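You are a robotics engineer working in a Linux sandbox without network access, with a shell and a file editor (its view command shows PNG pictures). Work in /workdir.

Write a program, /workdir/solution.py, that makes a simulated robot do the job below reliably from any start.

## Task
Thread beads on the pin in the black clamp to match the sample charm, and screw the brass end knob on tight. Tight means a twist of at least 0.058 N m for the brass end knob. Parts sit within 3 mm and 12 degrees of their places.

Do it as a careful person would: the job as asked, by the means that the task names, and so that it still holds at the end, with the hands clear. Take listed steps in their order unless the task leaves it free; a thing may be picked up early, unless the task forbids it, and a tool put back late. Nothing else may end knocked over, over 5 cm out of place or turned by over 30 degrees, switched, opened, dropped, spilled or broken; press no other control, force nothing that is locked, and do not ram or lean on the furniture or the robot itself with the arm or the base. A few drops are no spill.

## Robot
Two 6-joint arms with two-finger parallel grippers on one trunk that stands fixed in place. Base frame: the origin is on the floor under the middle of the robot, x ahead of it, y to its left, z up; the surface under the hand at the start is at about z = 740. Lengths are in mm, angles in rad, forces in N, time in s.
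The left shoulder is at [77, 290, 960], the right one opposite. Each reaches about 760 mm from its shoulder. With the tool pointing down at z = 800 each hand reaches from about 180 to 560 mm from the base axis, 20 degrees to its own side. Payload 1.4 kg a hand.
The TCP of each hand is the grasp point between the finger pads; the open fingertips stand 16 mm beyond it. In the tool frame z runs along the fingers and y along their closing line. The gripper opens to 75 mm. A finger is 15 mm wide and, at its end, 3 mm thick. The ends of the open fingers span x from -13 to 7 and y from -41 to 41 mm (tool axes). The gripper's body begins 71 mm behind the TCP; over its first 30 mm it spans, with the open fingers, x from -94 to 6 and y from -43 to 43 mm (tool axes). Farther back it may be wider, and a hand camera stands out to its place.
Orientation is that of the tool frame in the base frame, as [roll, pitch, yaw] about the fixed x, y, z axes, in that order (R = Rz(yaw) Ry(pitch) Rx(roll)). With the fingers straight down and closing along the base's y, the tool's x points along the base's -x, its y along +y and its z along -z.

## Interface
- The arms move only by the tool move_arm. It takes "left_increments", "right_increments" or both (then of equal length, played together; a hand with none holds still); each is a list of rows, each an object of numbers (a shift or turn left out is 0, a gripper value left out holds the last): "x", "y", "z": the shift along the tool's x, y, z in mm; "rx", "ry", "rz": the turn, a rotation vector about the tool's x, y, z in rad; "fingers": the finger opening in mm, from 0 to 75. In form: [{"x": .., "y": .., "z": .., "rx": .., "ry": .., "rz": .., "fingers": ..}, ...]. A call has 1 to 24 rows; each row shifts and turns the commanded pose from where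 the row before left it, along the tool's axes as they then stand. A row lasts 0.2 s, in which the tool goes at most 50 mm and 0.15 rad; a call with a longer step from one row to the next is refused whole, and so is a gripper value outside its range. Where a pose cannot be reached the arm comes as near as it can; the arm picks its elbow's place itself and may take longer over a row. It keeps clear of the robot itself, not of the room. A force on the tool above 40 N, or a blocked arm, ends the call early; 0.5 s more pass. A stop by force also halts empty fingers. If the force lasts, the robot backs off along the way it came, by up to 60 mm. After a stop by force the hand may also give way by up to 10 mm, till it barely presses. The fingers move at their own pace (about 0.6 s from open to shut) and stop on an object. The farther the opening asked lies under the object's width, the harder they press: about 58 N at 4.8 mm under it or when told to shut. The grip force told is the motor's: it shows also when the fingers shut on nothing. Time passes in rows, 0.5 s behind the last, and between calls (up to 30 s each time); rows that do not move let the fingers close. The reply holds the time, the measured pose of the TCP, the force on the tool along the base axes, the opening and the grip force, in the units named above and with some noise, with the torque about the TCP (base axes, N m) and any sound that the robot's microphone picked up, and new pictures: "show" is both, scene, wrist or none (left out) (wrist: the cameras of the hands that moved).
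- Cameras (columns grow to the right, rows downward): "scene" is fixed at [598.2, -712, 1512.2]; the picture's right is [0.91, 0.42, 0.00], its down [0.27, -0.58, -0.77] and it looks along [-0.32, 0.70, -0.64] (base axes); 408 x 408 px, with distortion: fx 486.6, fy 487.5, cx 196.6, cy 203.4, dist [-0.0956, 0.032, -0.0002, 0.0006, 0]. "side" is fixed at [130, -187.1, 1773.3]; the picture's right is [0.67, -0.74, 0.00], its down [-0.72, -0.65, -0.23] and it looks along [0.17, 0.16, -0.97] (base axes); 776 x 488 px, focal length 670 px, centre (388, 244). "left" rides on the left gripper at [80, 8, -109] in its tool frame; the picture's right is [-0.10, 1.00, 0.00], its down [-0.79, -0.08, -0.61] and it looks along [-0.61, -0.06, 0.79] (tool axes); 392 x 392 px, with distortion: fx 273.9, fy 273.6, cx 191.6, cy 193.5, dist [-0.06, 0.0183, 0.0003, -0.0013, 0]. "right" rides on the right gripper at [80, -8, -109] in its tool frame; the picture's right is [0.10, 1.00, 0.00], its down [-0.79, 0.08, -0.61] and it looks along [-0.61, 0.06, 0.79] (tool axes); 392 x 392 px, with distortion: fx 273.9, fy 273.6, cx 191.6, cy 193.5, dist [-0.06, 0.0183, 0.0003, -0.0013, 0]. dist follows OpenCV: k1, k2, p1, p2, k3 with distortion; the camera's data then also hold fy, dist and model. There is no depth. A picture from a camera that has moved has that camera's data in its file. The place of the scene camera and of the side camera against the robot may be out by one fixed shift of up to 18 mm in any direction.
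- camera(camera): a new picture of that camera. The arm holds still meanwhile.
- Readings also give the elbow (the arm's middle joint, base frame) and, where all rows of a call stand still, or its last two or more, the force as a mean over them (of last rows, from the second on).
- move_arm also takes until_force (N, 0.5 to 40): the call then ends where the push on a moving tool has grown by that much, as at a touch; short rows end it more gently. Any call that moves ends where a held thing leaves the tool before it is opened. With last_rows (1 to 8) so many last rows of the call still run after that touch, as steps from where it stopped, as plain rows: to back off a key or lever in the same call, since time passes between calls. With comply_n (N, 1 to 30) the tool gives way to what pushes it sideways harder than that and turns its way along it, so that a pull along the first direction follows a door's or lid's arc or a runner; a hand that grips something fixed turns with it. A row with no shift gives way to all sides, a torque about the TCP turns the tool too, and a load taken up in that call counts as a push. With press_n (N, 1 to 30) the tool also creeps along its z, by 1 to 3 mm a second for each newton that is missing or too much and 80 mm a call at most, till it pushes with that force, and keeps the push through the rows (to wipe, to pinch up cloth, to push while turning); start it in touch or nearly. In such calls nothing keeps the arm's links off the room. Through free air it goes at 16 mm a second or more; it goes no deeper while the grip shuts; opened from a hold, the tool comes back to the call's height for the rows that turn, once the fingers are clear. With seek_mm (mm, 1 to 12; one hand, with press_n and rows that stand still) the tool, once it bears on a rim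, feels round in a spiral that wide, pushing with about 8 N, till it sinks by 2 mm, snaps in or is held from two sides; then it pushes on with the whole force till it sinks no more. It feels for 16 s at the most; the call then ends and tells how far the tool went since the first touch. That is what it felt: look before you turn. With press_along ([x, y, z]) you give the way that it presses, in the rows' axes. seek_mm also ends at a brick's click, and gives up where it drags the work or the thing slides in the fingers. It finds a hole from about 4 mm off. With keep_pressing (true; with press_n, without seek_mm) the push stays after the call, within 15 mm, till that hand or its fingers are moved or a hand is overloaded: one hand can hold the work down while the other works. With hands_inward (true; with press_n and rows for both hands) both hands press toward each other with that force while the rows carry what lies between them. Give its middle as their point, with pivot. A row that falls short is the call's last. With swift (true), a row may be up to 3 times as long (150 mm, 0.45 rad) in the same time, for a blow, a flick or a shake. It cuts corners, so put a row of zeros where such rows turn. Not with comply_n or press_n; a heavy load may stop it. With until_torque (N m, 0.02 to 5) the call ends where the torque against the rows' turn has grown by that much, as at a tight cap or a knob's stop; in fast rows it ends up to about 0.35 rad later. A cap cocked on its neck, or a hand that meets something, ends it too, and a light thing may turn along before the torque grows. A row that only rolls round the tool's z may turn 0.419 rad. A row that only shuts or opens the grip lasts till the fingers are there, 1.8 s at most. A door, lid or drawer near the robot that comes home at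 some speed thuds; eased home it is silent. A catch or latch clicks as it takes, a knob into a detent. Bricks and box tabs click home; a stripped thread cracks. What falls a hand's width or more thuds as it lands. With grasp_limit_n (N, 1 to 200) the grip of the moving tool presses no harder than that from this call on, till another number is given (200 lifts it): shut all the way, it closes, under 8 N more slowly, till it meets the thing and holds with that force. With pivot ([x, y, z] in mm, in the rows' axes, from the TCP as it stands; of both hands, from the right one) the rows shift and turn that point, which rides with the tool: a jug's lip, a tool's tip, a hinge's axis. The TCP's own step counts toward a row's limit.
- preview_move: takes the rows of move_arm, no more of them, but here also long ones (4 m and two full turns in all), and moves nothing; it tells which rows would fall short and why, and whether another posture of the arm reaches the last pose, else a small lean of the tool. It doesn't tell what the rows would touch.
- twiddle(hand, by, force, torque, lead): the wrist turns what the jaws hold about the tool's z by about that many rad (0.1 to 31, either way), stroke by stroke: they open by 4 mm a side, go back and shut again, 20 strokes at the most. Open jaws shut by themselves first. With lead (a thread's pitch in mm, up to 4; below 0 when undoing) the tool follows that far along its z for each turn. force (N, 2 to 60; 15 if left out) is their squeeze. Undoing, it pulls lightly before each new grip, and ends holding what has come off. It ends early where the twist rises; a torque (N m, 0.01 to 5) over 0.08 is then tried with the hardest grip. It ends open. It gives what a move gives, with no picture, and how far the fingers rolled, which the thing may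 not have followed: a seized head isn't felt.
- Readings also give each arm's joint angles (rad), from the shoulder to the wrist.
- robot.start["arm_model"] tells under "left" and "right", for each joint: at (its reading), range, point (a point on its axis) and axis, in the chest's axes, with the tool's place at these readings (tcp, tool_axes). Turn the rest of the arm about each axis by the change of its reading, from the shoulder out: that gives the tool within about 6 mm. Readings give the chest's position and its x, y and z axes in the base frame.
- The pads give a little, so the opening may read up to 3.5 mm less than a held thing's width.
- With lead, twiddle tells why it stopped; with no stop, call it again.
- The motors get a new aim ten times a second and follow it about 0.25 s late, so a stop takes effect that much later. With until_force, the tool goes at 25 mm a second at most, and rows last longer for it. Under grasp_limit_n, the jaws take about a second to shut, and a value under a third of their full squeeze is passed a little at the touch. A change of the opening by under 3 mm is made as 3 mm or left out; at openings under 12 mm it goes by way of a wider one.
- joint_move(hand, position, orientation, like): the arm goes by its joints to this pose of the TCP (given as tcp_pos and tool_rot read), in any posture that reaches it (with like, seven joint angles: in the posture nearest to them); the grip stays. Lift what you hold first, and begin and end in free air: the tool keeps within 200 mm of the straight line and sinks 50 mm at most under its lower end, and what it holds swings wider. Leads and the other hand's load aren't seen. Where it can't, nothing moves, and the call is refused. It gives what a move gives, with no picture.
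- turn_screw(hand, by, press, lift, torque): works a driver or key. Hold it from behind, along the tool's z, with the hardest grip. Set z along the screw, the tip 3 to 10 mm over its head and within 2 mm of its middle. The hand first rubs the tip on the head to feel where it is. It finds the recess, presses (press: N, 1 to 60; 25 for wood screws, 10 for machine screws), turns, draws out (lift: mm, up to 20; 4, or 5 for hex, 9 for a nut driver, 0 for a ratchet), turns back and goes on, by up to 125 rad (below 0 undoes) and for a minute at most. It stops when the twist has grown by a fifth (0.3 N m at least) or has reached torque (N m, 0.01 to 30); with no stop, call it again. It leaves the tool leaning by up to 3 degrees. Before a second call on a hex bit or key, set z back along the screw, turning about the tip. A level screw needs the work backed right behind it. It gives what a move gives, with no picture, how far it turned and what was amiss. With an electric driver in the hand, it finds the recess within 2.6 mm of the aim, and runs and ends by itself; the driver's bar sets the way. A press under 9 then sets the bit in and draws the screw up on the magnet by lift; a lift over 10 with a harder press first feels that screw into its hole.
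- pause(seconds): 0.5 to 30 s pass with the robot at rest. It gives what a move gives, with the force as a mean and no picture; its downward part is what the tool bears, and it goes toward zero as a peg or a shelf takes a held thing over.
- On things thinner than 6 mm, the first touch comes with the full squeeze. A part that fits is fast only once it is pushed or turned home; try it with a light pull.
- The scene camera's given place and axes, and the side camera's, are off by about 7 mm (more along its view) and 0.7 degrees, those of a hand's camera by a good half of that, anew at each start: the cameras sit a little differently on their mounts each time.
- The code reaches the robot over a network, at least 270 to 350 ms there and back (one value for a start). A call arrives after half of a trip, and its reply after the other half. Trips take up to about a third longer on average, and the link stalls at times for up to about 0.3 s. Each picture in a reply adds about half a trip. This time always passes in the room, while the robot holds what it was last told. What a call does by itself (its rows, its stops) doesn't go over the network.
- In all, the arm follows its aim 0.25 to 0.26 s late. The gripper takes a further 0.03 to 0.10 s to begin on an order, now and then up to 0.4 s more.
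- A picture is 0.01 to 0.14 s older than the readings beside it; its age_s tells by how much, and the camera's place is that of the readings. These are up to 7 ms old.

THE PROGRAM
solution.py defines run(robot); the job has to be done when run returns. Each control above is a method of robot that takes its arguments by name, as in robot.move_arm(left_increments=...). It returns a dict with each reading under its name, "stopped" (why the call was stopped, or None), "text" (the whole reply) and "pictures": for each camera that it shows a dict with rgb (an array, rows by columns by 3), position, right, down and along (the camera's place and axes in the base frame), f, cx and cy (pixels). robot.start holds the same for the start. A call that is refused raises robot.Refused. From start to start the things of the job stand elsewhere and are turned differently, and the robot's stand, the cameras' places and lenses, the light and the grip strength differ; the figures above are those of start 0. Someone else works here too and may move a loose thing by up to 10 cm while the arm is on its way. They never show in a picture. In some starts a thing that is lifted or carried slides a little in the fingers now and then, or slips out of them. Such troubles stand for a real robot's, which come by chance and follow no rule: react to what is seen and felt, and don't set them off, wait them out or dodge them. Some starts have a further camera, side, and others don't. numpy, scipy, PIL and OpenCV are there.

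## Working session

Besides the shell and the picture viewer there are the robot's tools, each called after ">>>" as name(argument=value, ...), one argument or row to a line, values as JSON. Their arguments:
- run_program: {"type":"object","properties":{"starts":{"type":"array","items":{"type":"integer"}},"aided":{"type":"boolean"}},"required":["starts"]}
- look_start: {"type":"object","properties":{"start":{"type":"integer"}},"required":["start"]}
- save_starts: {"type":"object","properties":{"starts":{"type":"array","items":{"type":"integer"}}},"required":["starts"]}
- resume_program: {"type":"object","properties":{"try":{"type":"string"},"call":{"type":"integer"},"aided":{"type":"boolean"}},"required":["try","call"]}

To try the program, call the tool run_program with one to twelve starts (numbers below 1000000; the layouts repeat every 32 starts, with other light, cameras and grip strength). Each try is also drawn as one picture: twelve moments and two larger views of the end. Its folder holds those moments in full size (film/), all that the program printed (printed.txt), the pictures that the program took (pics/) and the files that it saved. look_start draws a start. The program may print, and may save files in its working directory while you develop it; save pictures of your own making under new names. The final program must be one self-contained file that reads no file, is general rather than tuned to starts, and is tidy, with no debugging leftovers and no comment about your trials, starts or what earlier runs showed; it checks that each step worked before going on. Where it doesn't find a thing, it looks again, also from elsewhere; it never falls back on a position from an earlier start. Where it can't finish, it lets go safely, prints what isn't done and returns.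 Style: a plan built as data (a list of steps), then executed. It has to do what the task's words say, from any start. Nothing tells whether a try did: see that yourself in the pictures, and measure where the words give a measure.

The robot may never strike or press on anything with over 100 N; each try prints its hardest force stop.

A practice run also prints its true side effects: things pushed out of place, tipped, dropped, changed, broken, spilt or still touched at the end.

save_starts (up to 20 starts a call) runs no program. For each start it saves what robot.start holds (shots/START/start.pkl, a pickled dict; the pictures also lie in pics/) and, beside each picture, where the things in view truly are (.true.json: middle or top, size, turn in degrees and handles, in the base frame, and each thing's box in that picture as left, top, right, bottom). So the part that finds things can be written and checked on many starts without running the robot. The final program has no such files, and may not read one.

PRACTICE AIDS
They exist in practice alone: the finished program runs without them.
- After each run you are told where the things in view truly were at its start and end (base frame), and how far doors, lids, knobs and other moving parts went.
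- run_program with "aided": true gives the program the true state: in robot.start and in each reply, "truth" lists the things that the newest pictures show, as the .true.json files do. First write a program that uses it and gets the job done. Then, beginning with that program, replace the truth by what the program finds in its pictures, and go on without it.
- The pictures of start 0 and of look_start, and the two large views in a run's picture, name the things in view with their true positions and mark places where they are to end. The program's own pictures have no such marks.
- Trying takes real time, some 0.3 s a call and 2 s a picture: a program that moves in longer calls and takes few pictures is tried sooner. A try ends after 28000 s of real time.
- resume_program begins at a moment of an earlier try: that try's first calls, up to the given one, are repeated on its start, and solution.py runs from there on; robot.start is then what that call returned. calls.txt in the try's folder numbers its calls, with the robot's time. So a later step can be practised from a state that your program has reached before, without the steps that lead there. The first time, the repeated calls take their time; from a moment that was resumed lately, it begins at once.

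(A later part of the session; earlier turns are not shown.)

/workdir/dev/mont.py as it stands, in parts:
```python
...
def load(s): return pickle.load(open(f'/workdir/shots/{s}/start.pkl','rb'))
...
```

View /workdir/dev/m1.png

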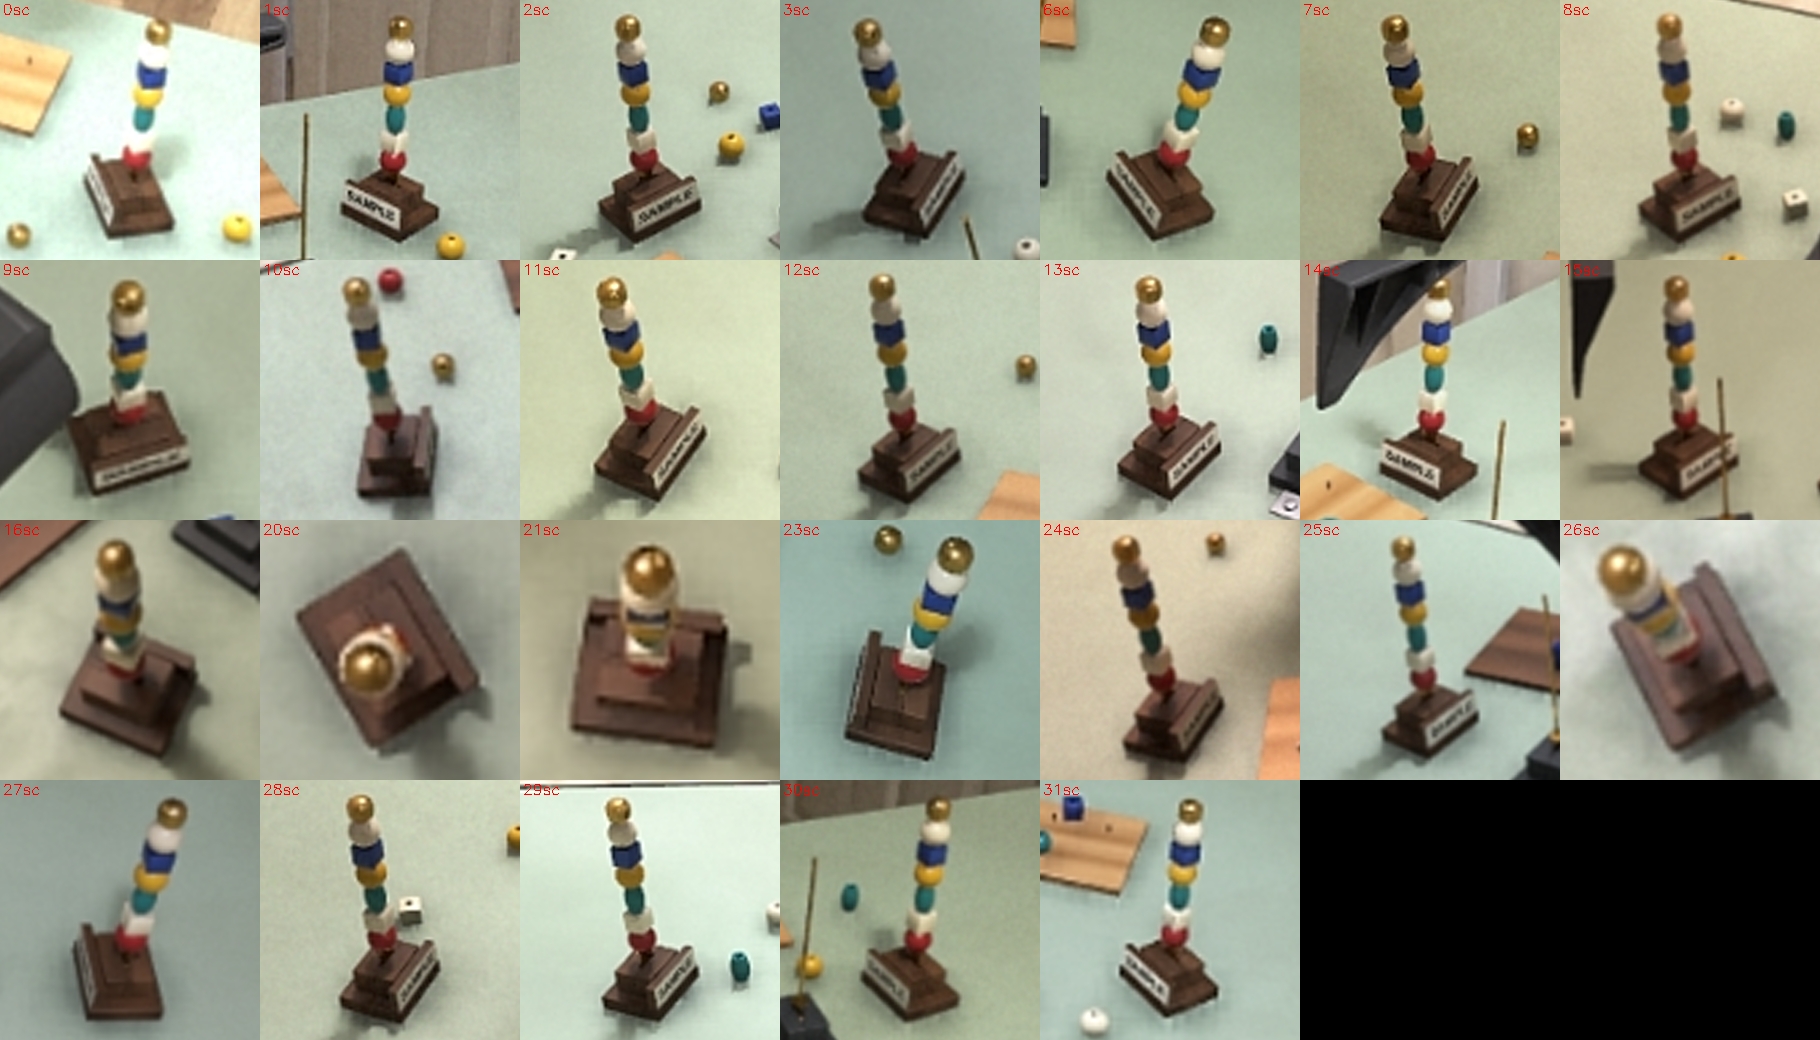

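View /workdir/dev/m2.png

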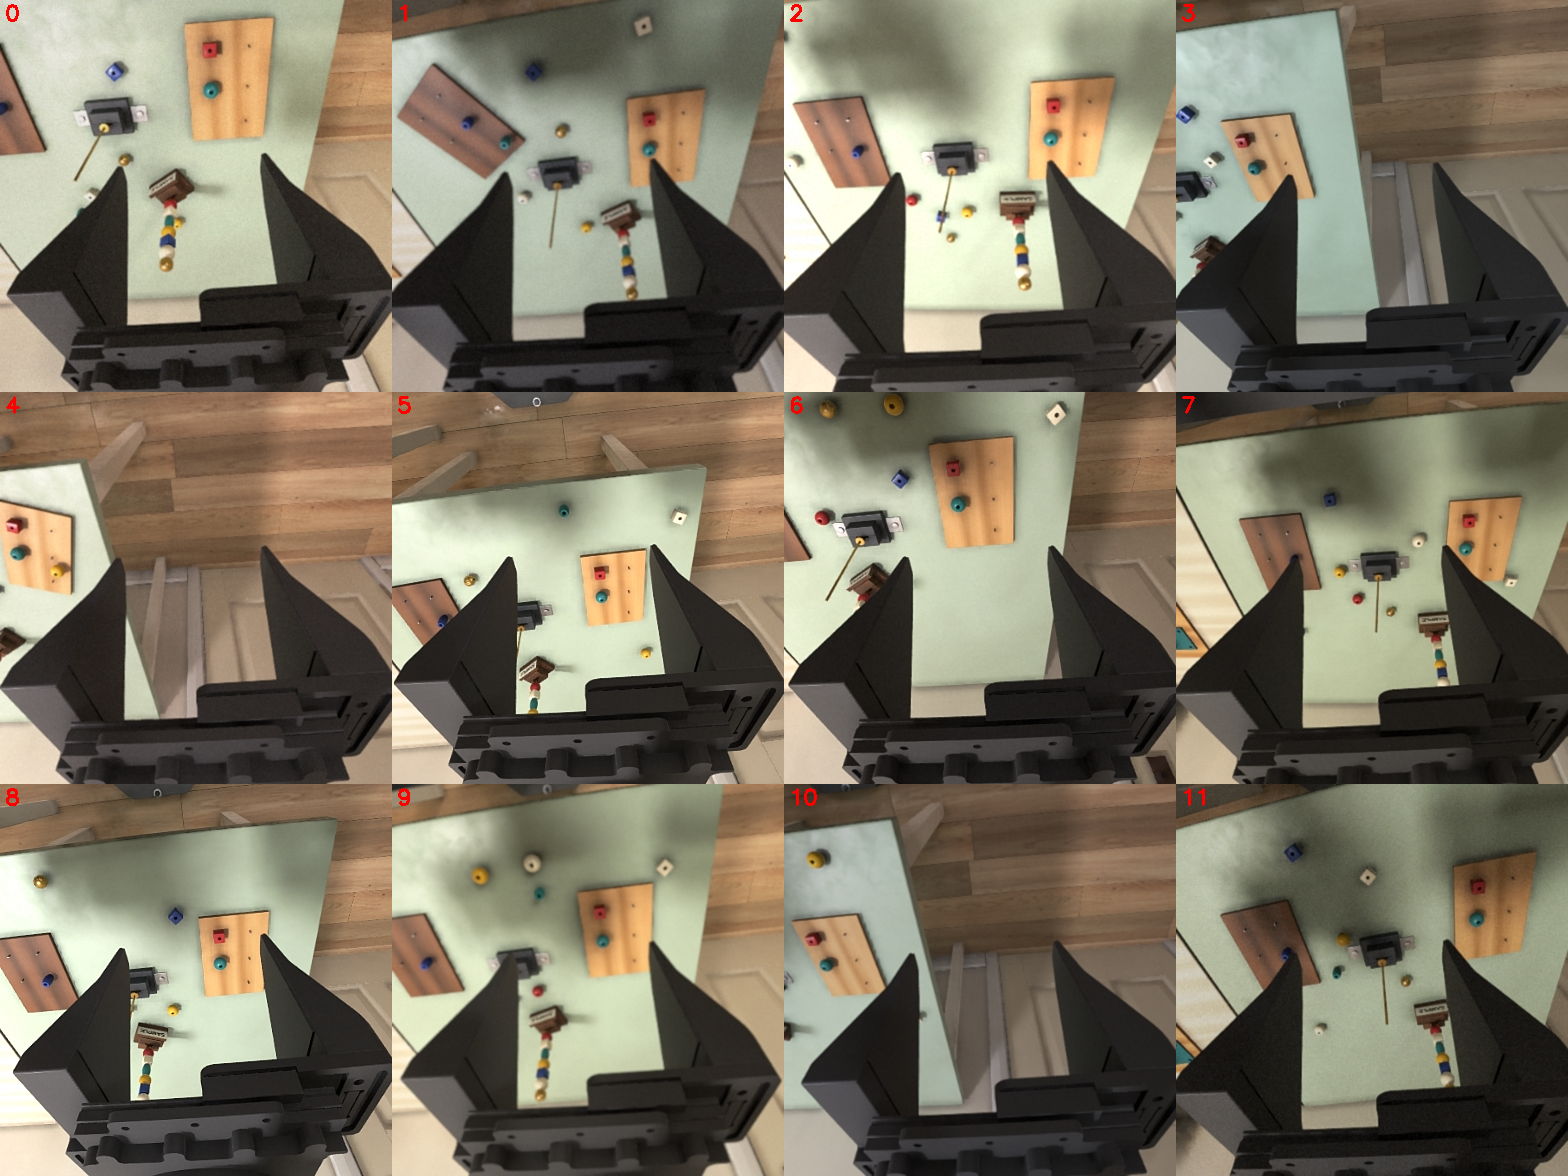

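View /workdir/dev/m3.png

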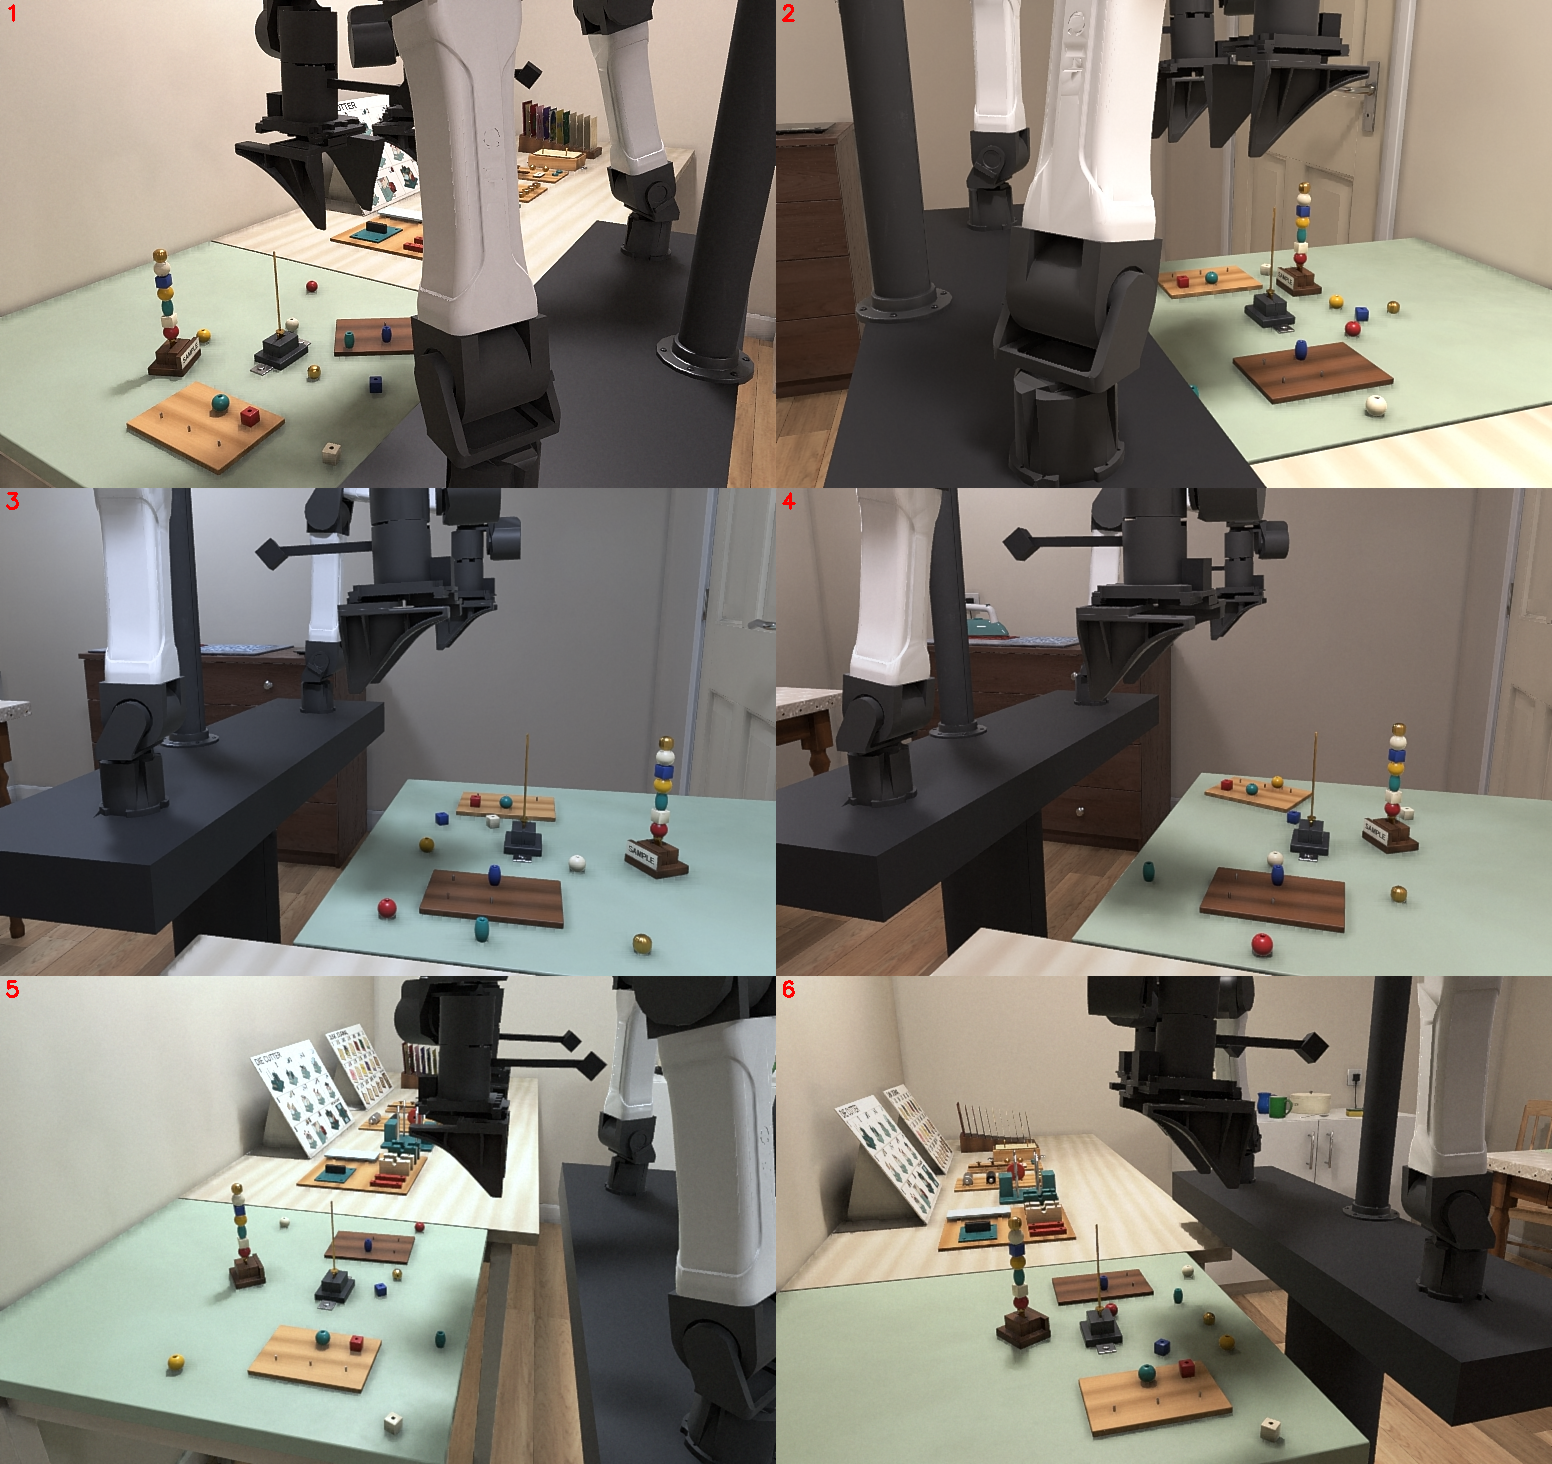

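```bash
cd /workdir && cat > solution.py <<'E'
import numpy as np, pickle, os, sys, time
from scipy.spatial.transform import Rotation as Rot
LOG=[]
def pose(r,h): return np.array(r[h+'_tcp_pos'],float), Rot.from_euler('xyz',r[h+'_tool_rot']).as_matrix()
def down(yaw=0,pitch=0):
    return Rot.from_euler('z',yaw).as_matrix()@Rot.from_euler('y',pitch).as_matrix()@np.diag([-1.,1,-1])
def run(robot):
    print(os.getcwd(), os.listdir('.'), [a for a in dir(robot) if not a.startswith('_')])
    r=robot.start
    print(r.keys()); print(r.get('truth'))
    cmd={h:pose(r,h) for h in('left','right')}
    def go(h,p,R,fingers=None,show='wrist',still=0,**kw):
        p0,R0=cmd[h]; p=np.array(p,float)
        rv=Rot.from_matrix(R0.T@R).as_rotvec()
        n=int(max(1,np.ceil(np.linalg.norm(p-p0)/30),np.ceil(np.linalg.norm(rv)/0.12)))
        rows=[];Rc=R0
        for i in range(n):
            d=Rc.T@(p-p0)/n
            row=dict(x=d[0],y=d[1],z=d[2],rx=rv[0]/n,ry=rv[1]/n,rz=rv[2]/n)
            if fingers is not None: row['fingers']=fingers
            rows.append({k:float(v) for k,v in row.items()}); Rc=Rc@Rot.from_rotvec(rv/n).as_matrix()
        rows+=[{}]*still
        t=time.time()
        r=robot.move_arm(**{h+'_increments':rows},show=show,**kw)
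        cmd[h]=(p,R)
        pm,Rm=pose(r,h)
        print(h,'cmd',p,'err',(pm-p).round(1),np.degrees(Rot.from_matrix(Rm@R.T).as_rotvec()).round(2),r['stopped'],r['t'],r[h+'_force'],round(time.time()-t,1))
        LOG.append(r)
        return r
    h='left'
    r=go(h,(330,60,1000),down()); print(r['text'])
    go(h,(365,20,960),down())
    go(h,(365,20,935),down(),fingers=30)
    go(h,(365,20,935),down(),fingers=0,still=3)
    for d in [(2,0,0),(2,0,0),(2,0,0),(2,0,0),(-2,0,0),(-2,0,0),(-2,0,0),(-2,0,0),(0,2,0),(0,2,0),(0,2,0),(0,-2,0),(0,-2,0),(0,-2,0),(0,0,2),(0,0,2),(0,0,2),(0,0,2),(0,0,-2),(0,0,-2),(0,0,-2),(0,0,-2)]:
        go(h,cmd[h][0]+d,down(),show='none')
    go(h,(300,60,960),down(),fingers=45)
    go(h,(217,83,900),down())
    go(h,(217,83,800),down())
    go(h,(217,83,780),down(),show='both')
    go(h,(305,41,800),down())
    go(h,(280,60,960),down())
    go(h,(435,100,1000),down())
    pickle.dump(LOG,open('log.pkl','wb'))
E
```

```text
(no output)
```

>>> run_program(
  starts=[0],
  aided=true,
)

```text
start 0: the program ran to its end; ended at 41 s after 33 calls; force stops 0; side effects: none; picture: runs/003_start0/film.png
truly, at the start (base frame, mm): red round bead middle [217.0, 83.0, 749.0], turned -153.0 degrees; cream cube bead middle [498.0, -46.0, 748.0], turned 33.0 degrees; teal barrel bead middle [538.0, -77.0, 751.0], turned -58.0 degrees; yellow round bead middle [575.0, 92.0, 749.0], turned 38.0 degrees; blue cube bead middle [305.0, 41.0, 748.0], turned -146.0 degrees; cream round bead middle [180.0, -127.0, 749.0], turned 121.0 degrees; brass end knob middle [435.0, 24.0, 748.0], turned -98.0 degrees; charm pin middle [365.0, 20.0, 826.0], turned -90.0 degrees; teal round bead middle [335.0, 161.0, 757.0], turned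 -90.0 degrees; red cube bead middle [287.0, 161.0, 756.0], turned -90.0 degrees; pale bead board middle [335.0, 185.0, 747.0], turned -90.0 degrees; short bearing block middle [395.0, -532.0, 766.0], turned -90.0 degrees; bearing cap middle [395.0, -442.0, 754.0], turned -90.0 degrees; bearing cap middle [395.0, -487.0, 754.0], turned -90.0 degrees; short bearing block middle [395.0, -577.0, 766.0], turned -90.0 degrees; sample charm middle [496.0, 92.0, 825.0], turned -57.0 degrees
truly, at the end (base frame, mm): red round bead middle [217.0, 83.0, 749.0], turned -153.0 degrees; cream cube bead middle [498.0, -46.0, 748.0], turned 33.0 degrees; teal barrel bead middle [538.0, -77.0, 751.0], turned -58.0 degrees; yellow round bead middle [575.0, 92.0, 749.0], turned 38.0 degrees; blue cube bead middle [305.0, 41.0, 748.0], turned -146.0 degrees; cream round bead middle [180.0, -127.0, 749.0], turned 121.0 degrees; brass end knob middle [435.0, 24.0, 748.0], turned -98.0 degrees; charm pin middle [365.0, 20.0, 826.0], turned -90.0 degrees; sample charm middle [496.0, 92.0, 825.0], turned -57.0 degrees; teal round bead middle [335.0, 161.0, 757.0], turned -90.0 degrees; red cube bead middle [287.0, 161.0, 756.0], turned -90.0 degrees; pale bead board middle [335.0, 185.0, 747.0], turned -90.0 degrees; short bearing block middle [395.0, -532.0, 766.0], turned -90.0 degrees; bearing cap middle [395.0, -442.0, 754.0], turned -90.0 degrees; bearing cap middle [395.0, -487.0, 754.0], turned -90.0 degrees; short bearing block middle [395.0, -577.0, 766.0], turned -90.0 degrees
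09] None 10.8 [-5.9, 5.3, -3.1] 0.7
left cmd [371.  20. 935.] err [ 0.  -1.8  5.3] [-0.89 -0.4  -0.21] None 11.8 [-0.6, 0.6, 0.6] 0.5
left cmd [369.  20. 935.] err [ 1.7 -2.2  5.3] [-1.01 -0.4  -0.21] None 12.8 [1.7, -1.1, 1.1] 0.7
left cmd [367.  20. 935.] err [ 0.7 -0.3  1.7] [-0.38  0.29 -0.2 ] None 13.8 [4.1, -2.2, 2.2] 0.5
left cmd [365.  20. 935.] err [ 1.   0.7 -0.1] [-0.09  0.69 -0.32] None 14.8 [5.7, -3.1, 1.5] 0.5
left cmd [365.  22. 935.] err [-1.   0.6 -2.5] [ 0.32  1.2  -0.21] None 15.8 [4.9, -3.4, 2.3] 0.6
left cmd [365.  24. 935.] err [-1.5  0.1 -4.8] [ 0.61  1.49 -0.21] None 16.8 [6.0, -4.3, 1.2] 0.8
left cmd [365.  26. 935.] err [-1.9 -0.3 -7.1] [0.72 1.72 0.02] None 17.8 [5.6, -3.5, 1.9] 0.7
left cmd [365.  24. 935.] err [-2.4  1.2 -7.2] [ 0.72  1.72 -0.1 ] None 18.8 [4.7, -4.8, -0.8] 1.0
left cmd [365.  22. 935.] err [-2.9  2.1 -7.1] [ 0.84  1.72 -0.22] None 19.8 [2.0, -1.5, 0.2] 0.7
left cmd [365.  20. 935.] err [-3.  4. -7.] [ 0.84  1.77 -0.33] None 20.8 [-0.6, 2.4, -1.5] 0.7
left cmd [365.  20. 937.] err [-2.6  3.8 -8. ] [ 0.73  1.6  -0.33] None 21.8 [-2.7, 2.6, -2.3] 0.7
left cmd [365.  20. 939.] err [-0.9  2.3 -7.9] [ 0.32  1.2  -0.32] None 22.9 [-3.7, 2.7, -3.1] 0.6
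left cmd [365.  20. 941.] err [ 0.5  0.9 -6.3] [ 0.03  0.8  -0.32] None 23.9 [-3.7, 2.9, -2.1] 0.9
left cmd [365.  20. 943.] err [-0.3  1.5 -8.2] [ 0.09  0.97 -0.32] None 24.8 [-2.4, 3.3, -2.1] 1.0
left cmd [365.  20. 941.] err [-0.2  1.4 -6.1] [ 0.09  0.92 -0.32] None 25.8 [-1.2, 1.5, -2.3] 1.0
left cmd [365.  20. 939.] err [ 0.   1.1 -4.1] [ 0.03  0.8  -0.32] None 26.8 [1.3, -0.8, -0.6] 0.6
left cmd [365.  20. 937.] err [ 0.1  1.1 -2.2] [ 0.03  0.8  -0.32] None 27.8 [3.3, -2.0, 0.2] 0.6
left cmd [365.  20. 935.] err [ 0.1  0.9 -0.3] [-0.03  0.69 -0.32] None 28.9 [4.6, -3.3, 1.7] 0.7
left cmd [300.  60. 960.] err [-0.7  0.6 -2.7] [ 0.78  1.72 -0.39] None 30.2 [4.1, -1.7, 2.4] 1.5
left cmd [217.  83. 900.] err [-3.2  7.  -2.8] [ 1.71  2.51 -0.64] None 32.0 [2.8, -2.1, 0.1] 1.7
left cmd [217.  83. 800.] err [-2.1  2.7  6.9] [ 0.21  1.09 -0.44] None 33.8 [0.4, 0.8, 2.2] 2.4
left cmd [217.  83. 780.] err [-0.8  0.8  8.4] [-0.2   0.63 -0.38] None 34.9 [0.4, 0.6, 1.6] 1.8
left cmd [305.  41. 800.] err [-34.3  13.6   5.9] [ 3.09  5.34 -1.72] None 36.8 [-12.5, 4.2, 4.6] 1.5
left cmd [280.  60. 960.] err [ -0.5  -1.8 -10.9] [-0.49  0.64 -1.12] None 38.9 [0.7, 1.0, -1.9] 1.9
left cmd [ 435.  100. 1000.] err [-54.9 -15.4 -11.3] [-1.06 -0.81  0.6 ] None 40.9 [-5.4, 3.2, -3.0] 1.5
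```

```bash
cd /workdir && ls runs/003_start0 runs/003_start0/pics; head -c 7000 runs/003_start0/printed.txt; cat runs/003_start0/calls.txt | head -20
```

```text
runs/003_start0:
calls.txt
film
film.png
log.pkl
pics
printed.txt
solution.py

runs/003_start0/pics:
000_left.json
000_left.png
000_right.json
000_right.png
000_scene.json
000_scene.png
000_side.json
000_side.png
001_left.json
001_left.png
002_left.json
002_left.png
003_left.json
003_left.png
004_left.json
004_left.png
032_left.json
032_left.png
033_left.json
033_left.png
034_left.json
034_left.png
035_left.json
035_left.png
035_scene.json
035_scene.png
036_left.json
036_left.png
037_left.json
037_left.png
038_left.json
038_left.png
/workdir/runs/003_start0 ['.link', 'solution.py', 'printed.txt', 'pics'] ['Refused', 'start']
dict_keys(['stopped', 'text', 't', 'left_tcp_pos', 'left_tool_rot', 'left_force', 'left_wrist_torque', 'left_width', 'left_grasp_force', 'left_joint angles', 'left_elbow', 'right_tcp_pos', 'right_tool_rot', 'right_force', 'right_wrist_torque', 'right_width', 'right_grasp_force', 'right_joint angles', 'right_elbow', 'chest position', 'chest axes', 'truth', 'pictures', 'arm_model'])
[{'name': 'red round bead', 'centre': [217.0, 83.0, 749.0], 'size': [22.0, 22.0, 19.0], 'yaw': -153.0, 'tilt': 0, 'foot_top_z': [740.0, 759.0]}, {'name': 'cream cube bead', 'centre': [498.0, -46.0, 748.0], 'size': [16.0, 16.0, 16.0], 'yaw': 33.0, 'tilt': 0, 'foot_top_z': [740.0, 756.0]}, {'name': 'teal barrel bead', 'centre': [538.0, -77.0, 751.0], 'size': [15.0, 15.0, 22.0], 'yaw': -58.0, 'tilt': 0, 'foot_top_z': [740.0, 762.0]}, {'name': 'yellow round bead', 'centre': [575.0, 92.0, 749.0], 'size': [22.0, 22.0, 19.0], 'yaw': 38.0, 'tilt': 0, 'foot_top_z': [740.0, 759.0]}, {'name': 'blue cube bead', 'centre': [305.0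, 41.0, 748.0], 'size': [16.0, 16.0, 16.0], 'yaw': -146.0, 'tilt': 0, 'foot_top_z': [740.0, 756.0]}, {'name': 'cream round bead', 'centre': [180.0, -127.0, 749.0], 'size': [22.0, 22.0, 19.0], 'yaw': 121.0, 'tilt': 0, 'foot_top_z': [740.0, 759.0]}, {'name': 'brass end knob', 'centre': [435.0, 24.0, 748.0], 'size': [17.0, 17.0, 17.0], 'yaw': -98.0, 'tilt': 0, 'foot_top_z': [740.0, 757.0]}, {'name': 'charm pin', 'centre': [365.0, 20.0, 826.0], 'size': [18.0, 12.0, 148.0], 'yaw': -90.0, 'tilt': 0, 'foot_top_z': [752.0, 900.0]}, {'name': 'teal round bead', 'centre': [335.0, 161.0, 757.0], 'size': [22.0, 22.0, 19.0], 'yaw': -90.0, 'tilt': 0, 'foot_top_z': [748.0, 767.0]}, {'name': 'red cube bead', 'centre': [287.0, 161.0, 756.0], 'size': [16.0, 16.0, 16.0], 'yaw': -90.0, 'tilt': 0, 'foot_top_z': [748.0, 764.0]}, {'name': 'pale bead board', 'centre': [335.0, 185.0, 747.0], 'size': [104.0, 152.0, 15.0], 'yaw': -90.0, 'tilt': 0, 'foot_top_z': [740.0, 755.0]}, {'name': 'short bearing block', 'centre': [395.0, -532.0, 766.0], 'size': [14.0, 76.0, 37.0], 'yaw': -90.0, 'tilt': 0, 'foot_top_z': [748.0, 785.0]}, {'name': 'bearing cap', 'centre': [395.0, -442.0, 754.0], 'size': [14.0, 76.0, 12.0], 'yaw': -90.0, 'tilt': 0, 'foot_top_z': [748.0, 760.0]}, {'name': 'bearing cap', 'centre': [395.0, -487.0, 754.0], 'size': [14.0, 76.0, 12.0], 'yaw': -90.0, 'tilt': 0, 'foot_top_z': [748.0, 760.0]}, {'name': 'short bearing block', 'centre': [395.0, -577.0, 766.0], 'size': [14.0, 76.0, 37.0], 'yaw': -90.0, 'tilt': 0, 'foot_top_z': [748.0, 785.0]}, {'name': 'sample charm', 'centre': [496.0, 92.0, 825.0], 'size': [60.0, 50.0, 171.0], 'yaw': -57.0, 'tilt': 0, 'foot_top_z': [740.0, 911.0]}]
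left cmd [ 330.   60. 1000.] err [1.5 0.  1.9] [-1.59 -0.67 -1.19] None 1.3 [-4.4, 3.7, -3.0] 1.1
t: 1.3
left_tcp_pos: [331.5, 60.0, 1001.9]
left_tool_rot: [-3.114, 0.012, 3.121]
left_force: [-4.4, 3.7, -3.0]
left_wrist_torque: [-0.06, -0.03, -0.05]
left_width: 75.1
left_grasp_force: 0.1
left_joint angles: [0.646, 0.485, 0.0, 1.129, 1.501, 1.555, 0.625]
left_elbow: [174.0, 214.0, 1193.0]
right_tcp_pos: [270.4, -453.0, 998.9]
right_tool_rot: [-3.128, -0.01, 3.133]
right_force: [0.0, -0.8, -0.2]
right_wrist_torque: [0.01, 0.03, -0.03]
right_width: 75.1
right_grasp_force: 0.1
right_joint angles: [-0.532, 0.098, 0.0, 1.649, 1.396, 1.588, -0.524]
right_elbow: [99.0, -323.2, 1223.0]
left joints allow a turn about the tool's z of: [0.175, -1.396]
chest position: [-0.0, -0.0, 960.1]
chest axes: [[1.0, 0.0, 0.0], [0.0, 1.0, 0.0], [0.0, 0.0, 1.0]]
left cmd [365.  20. 960.] err [1.4 0.6 4. ] [-1.01  0.06 -0.61] None 2.9 [-6.1, 5.8, -3.6] 1.2
left cmd [365.  20. 935.] err [ 0.8  0.8 -0.1] [-0.2   0.8  -0.26] None 4.5 [5.2, -2.1, 1.6] 1.2
left cmd [365.  20. 935.] err [ 0.9  1.  -0.3] [ 0.04  0.69 -0.21] None 6.5 [5.3, -2.2, 2.9] 1.3
left cmd [367.  20. 935.] err [-1.1  1.1 -0.4] [ 0.04  0.8  -0.21] None 7.7 [0.7, 0.5, -0.2] 0.7
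left cmd [369.  20. 935.] err [-3.2  1.2 -0.4] [ 0.04  0.8  -0.21] None 8.7 [-4.5, 3.0, -2.1] 0.5
left cmd [371.  20. 935.] err [-2.7 -0.1  2.5] [-0.38  0.17 -0.21] None 9.8 [-6.1, 4.3, -2.6] 0.7
left cmd [373.  20. 935.] err [-2.5 -0.7  4.1] [-0.72 -0.11 -0.09] None 10.8 [-5.9, 5.3, -3.1] 0.7
left cmd [371.  20. 935.] err [ 0.  -1.8  5.3] [-0.89 -0.4  -0.21] None 11.8 [-0.6, 0.6, 0.6] 0.5
left cmd [369.  20. 935.] err [ 1.7 -2.2  5.3] [-1.01 -0.4  -0.21] None 12.8 [1.7, -1.1, 1.1] 0.7
left cmd [367.  20. 935.] err [ 0.7 -0.3  1.7] [-0.38  0.29 -0.2 ] None 13.8 [4.1, -2.2, 2.2] 0.5
left cmd [365.  20. 935.] err [ 1.   0.7 -0.1] [-0.09  0.69 -0.32] None 14.8 [5.7, -3.1, 1.5] 0.5
left cmd [365.  22. 935.] err [-1.   0.6 -2.5] [ 0.32  1.2  -0.21] None 15.8 [4.9, -3.4, 2.3] 0.6
left cmd [365.  24. 935.] err [-1.5  0.1 -4.8] [ 0.61  1.49 -0.21] None 16.8 [6.0, -4.3, 1.2] 0.8
left cmd [365.  26. 935.] err [-1.9 -0.3 -7.1] [0.72 1.72 0.02] None 17.8 [5.6, -3.5, 1.9] 0.7
left cmd [365.  24. 935.] err [-2.4  1.2 -7.2] [ 0.72  1.72 -0.1 ] None 18.8 [4.7, -4.8, -0.8] 1.0
left cmd [365.  22. 935.] err [-2.9  2.1 -7.1] [ 0.84  1.72 -0.22] None 19.8 [2.0, -1.5, 0.2] 0.7
left cmd [365.  20. 935.] err [-3.  4. -7.] [ 0.84  1.77 -0.33] None 20.8 [-0.6, 2.4, -1.5] 0.7
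left cmd [365.  20. 937.] err [-2.6  3.8 -8. ] [ 0.73  1.6  -0.33] None 21.8 [-2.7, 2.6, -2.3] 0.7
left cmd [365.  20. 939.] err [-0.9  2.3 -7.9] [ 0.32  1.2  -0.32] None 22.9 [-3.7, 2.7, -3.1] 0.6
left cmd [365.  20. 941.] err [ 0.5  0.9 -6.3] [ 0.03  0.8  -0.32] None 23.9 [-3.7, 2.9, -2.1] 0.9
left cmd [365.  20. 943.] err [-0.3  1.5 -8.2] [ 0.09  0.97 -0.32] None 24.8 [-2.4, 3.3, -2.1] 1.0
left cmd [365.  20. 941.] err [-0.2  1.4 -6.1] [ 0.09  0.92 -0.32] None 25.8 [-1.2, 1.5, -2.3] 1.0
left cmd [365.  20. 939.] err [ 0.   1.1 -4.1] [ 0.03  0.8  -0.32] None 26.8 [1.3, -0.8, -0.6] 0.6
left cmd [365.  20. 937.] err [ 0.1  1.1 -2.2] [ 0.03  0.8  -0.32] None 27.8 [3.3, -2.0, 0.2] 0.6
left cmd [365.  20. 935.] err [ 0.1  0.9 -0.3] [-0.03  0.69 -0.32] None 28.9 [4.6, -3.3, 1.7] 0.7
left cmd [300.  60. 960.] err [-0.7  0.6 -2.7] [ 0.78  1.72 -0.39] None 30.2 [4.1, -1.7, 2.4] 1.5
left cmd [217.  83. 900.] err [-3.2  7.  -2.8] [ 1.71  2.51 -0.64] None 32.0 [2.8, -2.1, 0.1] 1.7
left cmd [217.  83. 800.] err [-2.1  2.7  6.9] [ 0.21  1.09 -0.44] None 33.8 [0.4, 0.8, 2.2] 2.4
left cmd [217.  83. 780.] err [-0.8  0.8  8.4] [-0.2   0.63 -0.38] None 34.9 [0.4, 0.6, 1.6] 1.8
left cmd [305.  41. 800.] err [-34.3  13.6   5.9] [ 3.09  5.34 -1.72] None 36.8 [-12.5, 4.2, 4.6] 1.5
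left cmd [280.  60. 960.] err [ -0.5  -1.8 -10.9] [-0.49  0.64 -1.12] None 38.9 [0.7, 1.0, -1.9] 1.9
left cmd [ 435.  100. 1000.] err [-54.9 -15.4 -11.3] [-1.06 -0.81  0.6 ] None 40.9 [-5.4, 3.2, -3.0] 1.5
1 1.3 s move_arm
2 2.9 s move_arm
3 4.5 s move_arm
4 6.5 s move_arm
5 7.7 s move_arm
6 8.7 s move_arm
7 9.8 s move_arm
8 10.8 s move_arm
9 11.8 s move_arm
10 12.8 s move_arm
11 13.8 s move_arm
12 14.8 s move_arm
13 15.8 s move_arm
14 16.8 s move_arm
15 17.8 s move_arm
16 18.8 s move_arm
17 19.8 s move_arm
18 20.8 s move_arm
19 21.8 s move_arm
20 22.9 s move_arm
```

View /workdir/runs/003_start0/film.png

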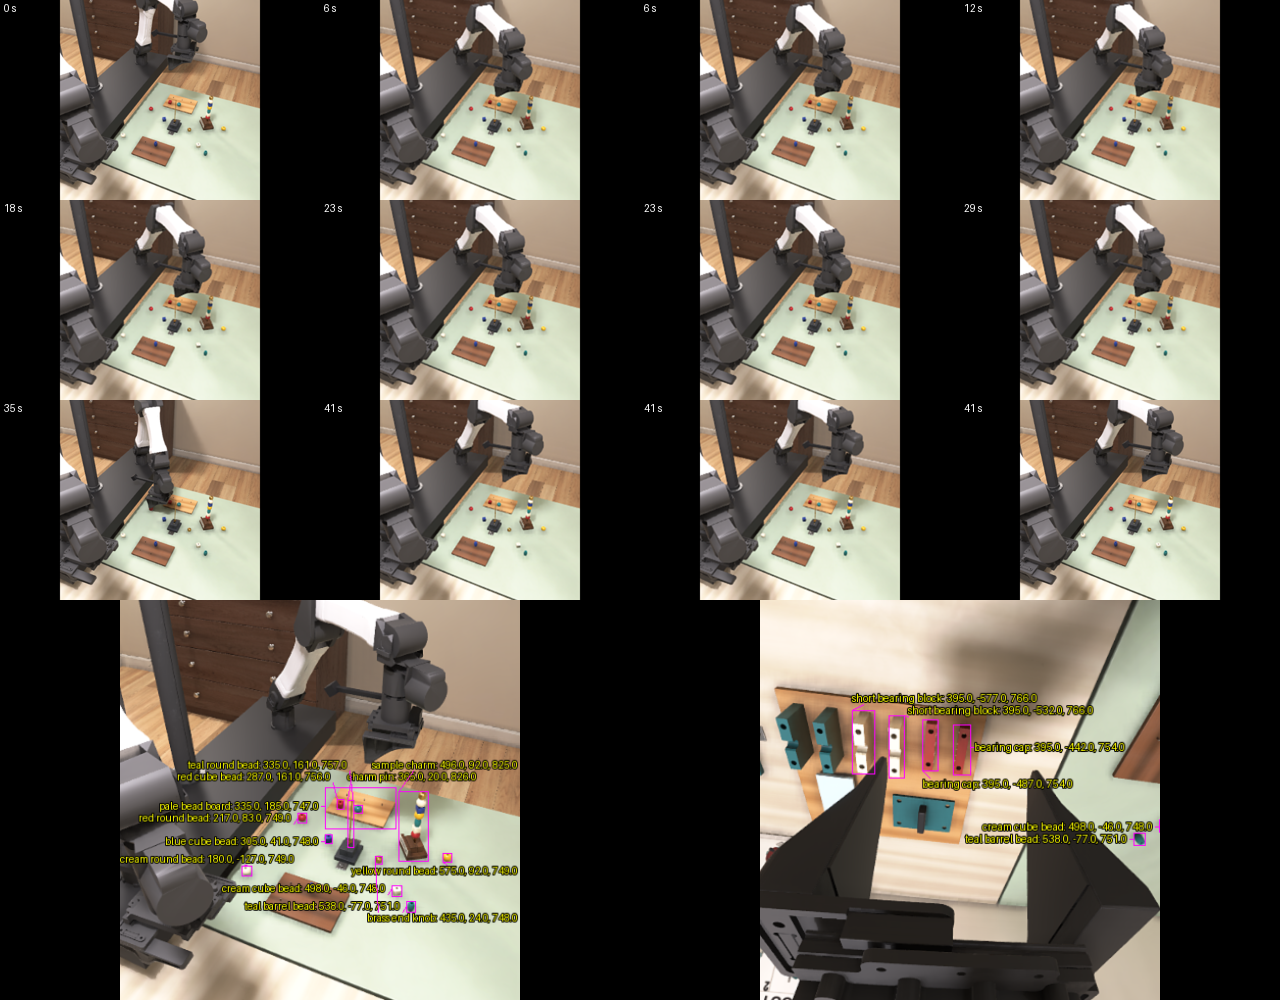

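```bash
cd /workdir && cat > dev/mp.py <<'E'
#!/usr/bin/env python3
"""montage: mp.py out ncol scale files..."""
import sys, cv2, numpy as np, os
out=sys.argv[1]; n=int(sys.argv[2]); k=float(sys.argv[3]); ims=[]
for f in sys.argv[4:]:
    im=cv2.imread(f); im=cv2.resize(im,None,fx=k,fy=k,interpolation=cv2.INTER_CUBIC if k>=1 else cv2.INTER_AREA)
    cv2.putText(im,os.path.basename(f)[:-4],(4,14),0,0.5,(0,0,255),1); ims.append(im)
h=max(i.shape[0] for i in ims); w=max(i.shape[1] for i in ims)
ims=[np.pad(i,((0,h-i.shape[0]),(0,w-i.shape[1]),(0,0))) for i in ims]
while len(ims)%n: ims.append(ims[0]*0)
cv2.imwrite(out,np.vstack([np.hstack(ims[i:i+n]) for i in range(0,len(ims),n)]))
E
chmod +x dev/mp.py; P=runs/003_start0/pics; dev/mp.py dev/m.png 3 1.5 $P/002_left.png $P/003_left.png $P/004_left.png $P/034_left.png $P/035_left.png $P/036_left.png; cat $P/035_left.json; python3 -c "
import pickle
L=pickle.load(open('runs/003_start0/log.pkl','rb'))
print(L[-3]['text']);print(L[-1]['text'])"
```

```text
{"position": [137.4, 92.4, 898.1], "right": [0.1039, 0.9946, -0.0036], "down": [0.7938, -0.0807, 0.6028], "along": [0.5992, -0.0655, -0.798], "f": 273.9, "cx": 191.6, "cy": 193.5, "fy": 273.6, "dist": [-0.06, 0.0183, 0.0003, -0.0013, 0], "model": "radial", "age_s": 0.031}t: 36.8
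left_tcp_pos: [270.7, 54.6, 805.9]
left_tool_rot: [3.089, -0.094, 3.114]
left_force: [-12.5, 4.2, 4.6]
left_wrist_torque: [-0.37, -0.99, -0.06]
left_width: 45.1
left_grasp_force: 0.0
left_joint angles: [0.759, 0.597, 0.0, 1.792, 0.857, 1.546, 0.726]
left_elbow: [182.1, 183.8, 1178.1]
right_tcp_pos: [270.4, -453.0, 998.9]
right_tool_rot: [-3.128, -0.01, 3.133]
right_force: [0.8, -0.2, -0.3]
right_wrist_torque: [0.0, 0.02, -0.01]
right_width: 75.1
right_grasp_force: 0.0
right_joint angles: [-0.532, 0.098, 0.0, 1.649, 1.396, 1.588, -0.524]
right_elbow: [99.0, -323.2, 1223.0]
left joints allow a turn about the tool's z of: [2.967, -1.222]
chest position: [-0.2, 0.1, 960.1]
chest axes: [[1.0, 0.0, 0.0003], [0.0, 1.0, -0.0001], [-0.0003, 0.0001, 1.0]]
t: 40.9
left_tcp_pos: [380.1, 84.6, 988.7]
left_tool_rot: [-3.123, 0.014, -3.131]
left_force: [-5.4, 3.2, -3.0]
left_wrist_torque: [-0.07, -0.04, 0.03]
left_width: 45.5
left_grasp_force: 0.0
left_joint angles: [0.531, 0.607, 0.0, 0.991, 1.52, 1.562, 0.541]
left_elbow: [207.2, 214.0, 1177.0]
left hand out of reach, approached as far as the arm can: row 5 (row 5: joint 4 at its end (1 is at the shoulder); short by 28.0 mm and 0.0 rad)
right_tcp_pos: [270.4, -453.0, 998.9]
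right_tool_rot: [-3.128, -0.01, 3.133]
right_force: [-0.7, -0.5, -0.8]
right_wrist_torque: [-0.01, 0.0, -0.02]
right_width: 75.1
right_grasp_force: 0.0
right_joint angles: [-0.532, 0.098, 0.0, 1.649, 1.396, 1.588, -0.524]
right_elbow: [99.0, -323.2, 1223.0]
left joints allow a turn about the tool's z of: [0.175, -1.571]
chest position: [-0.0, -0.0, 960.1]
chest axes: [[1.0, 0.0, 0.0], [0.0, 1.0, 0.0], [0.0, 0.0, 1.0]]
```

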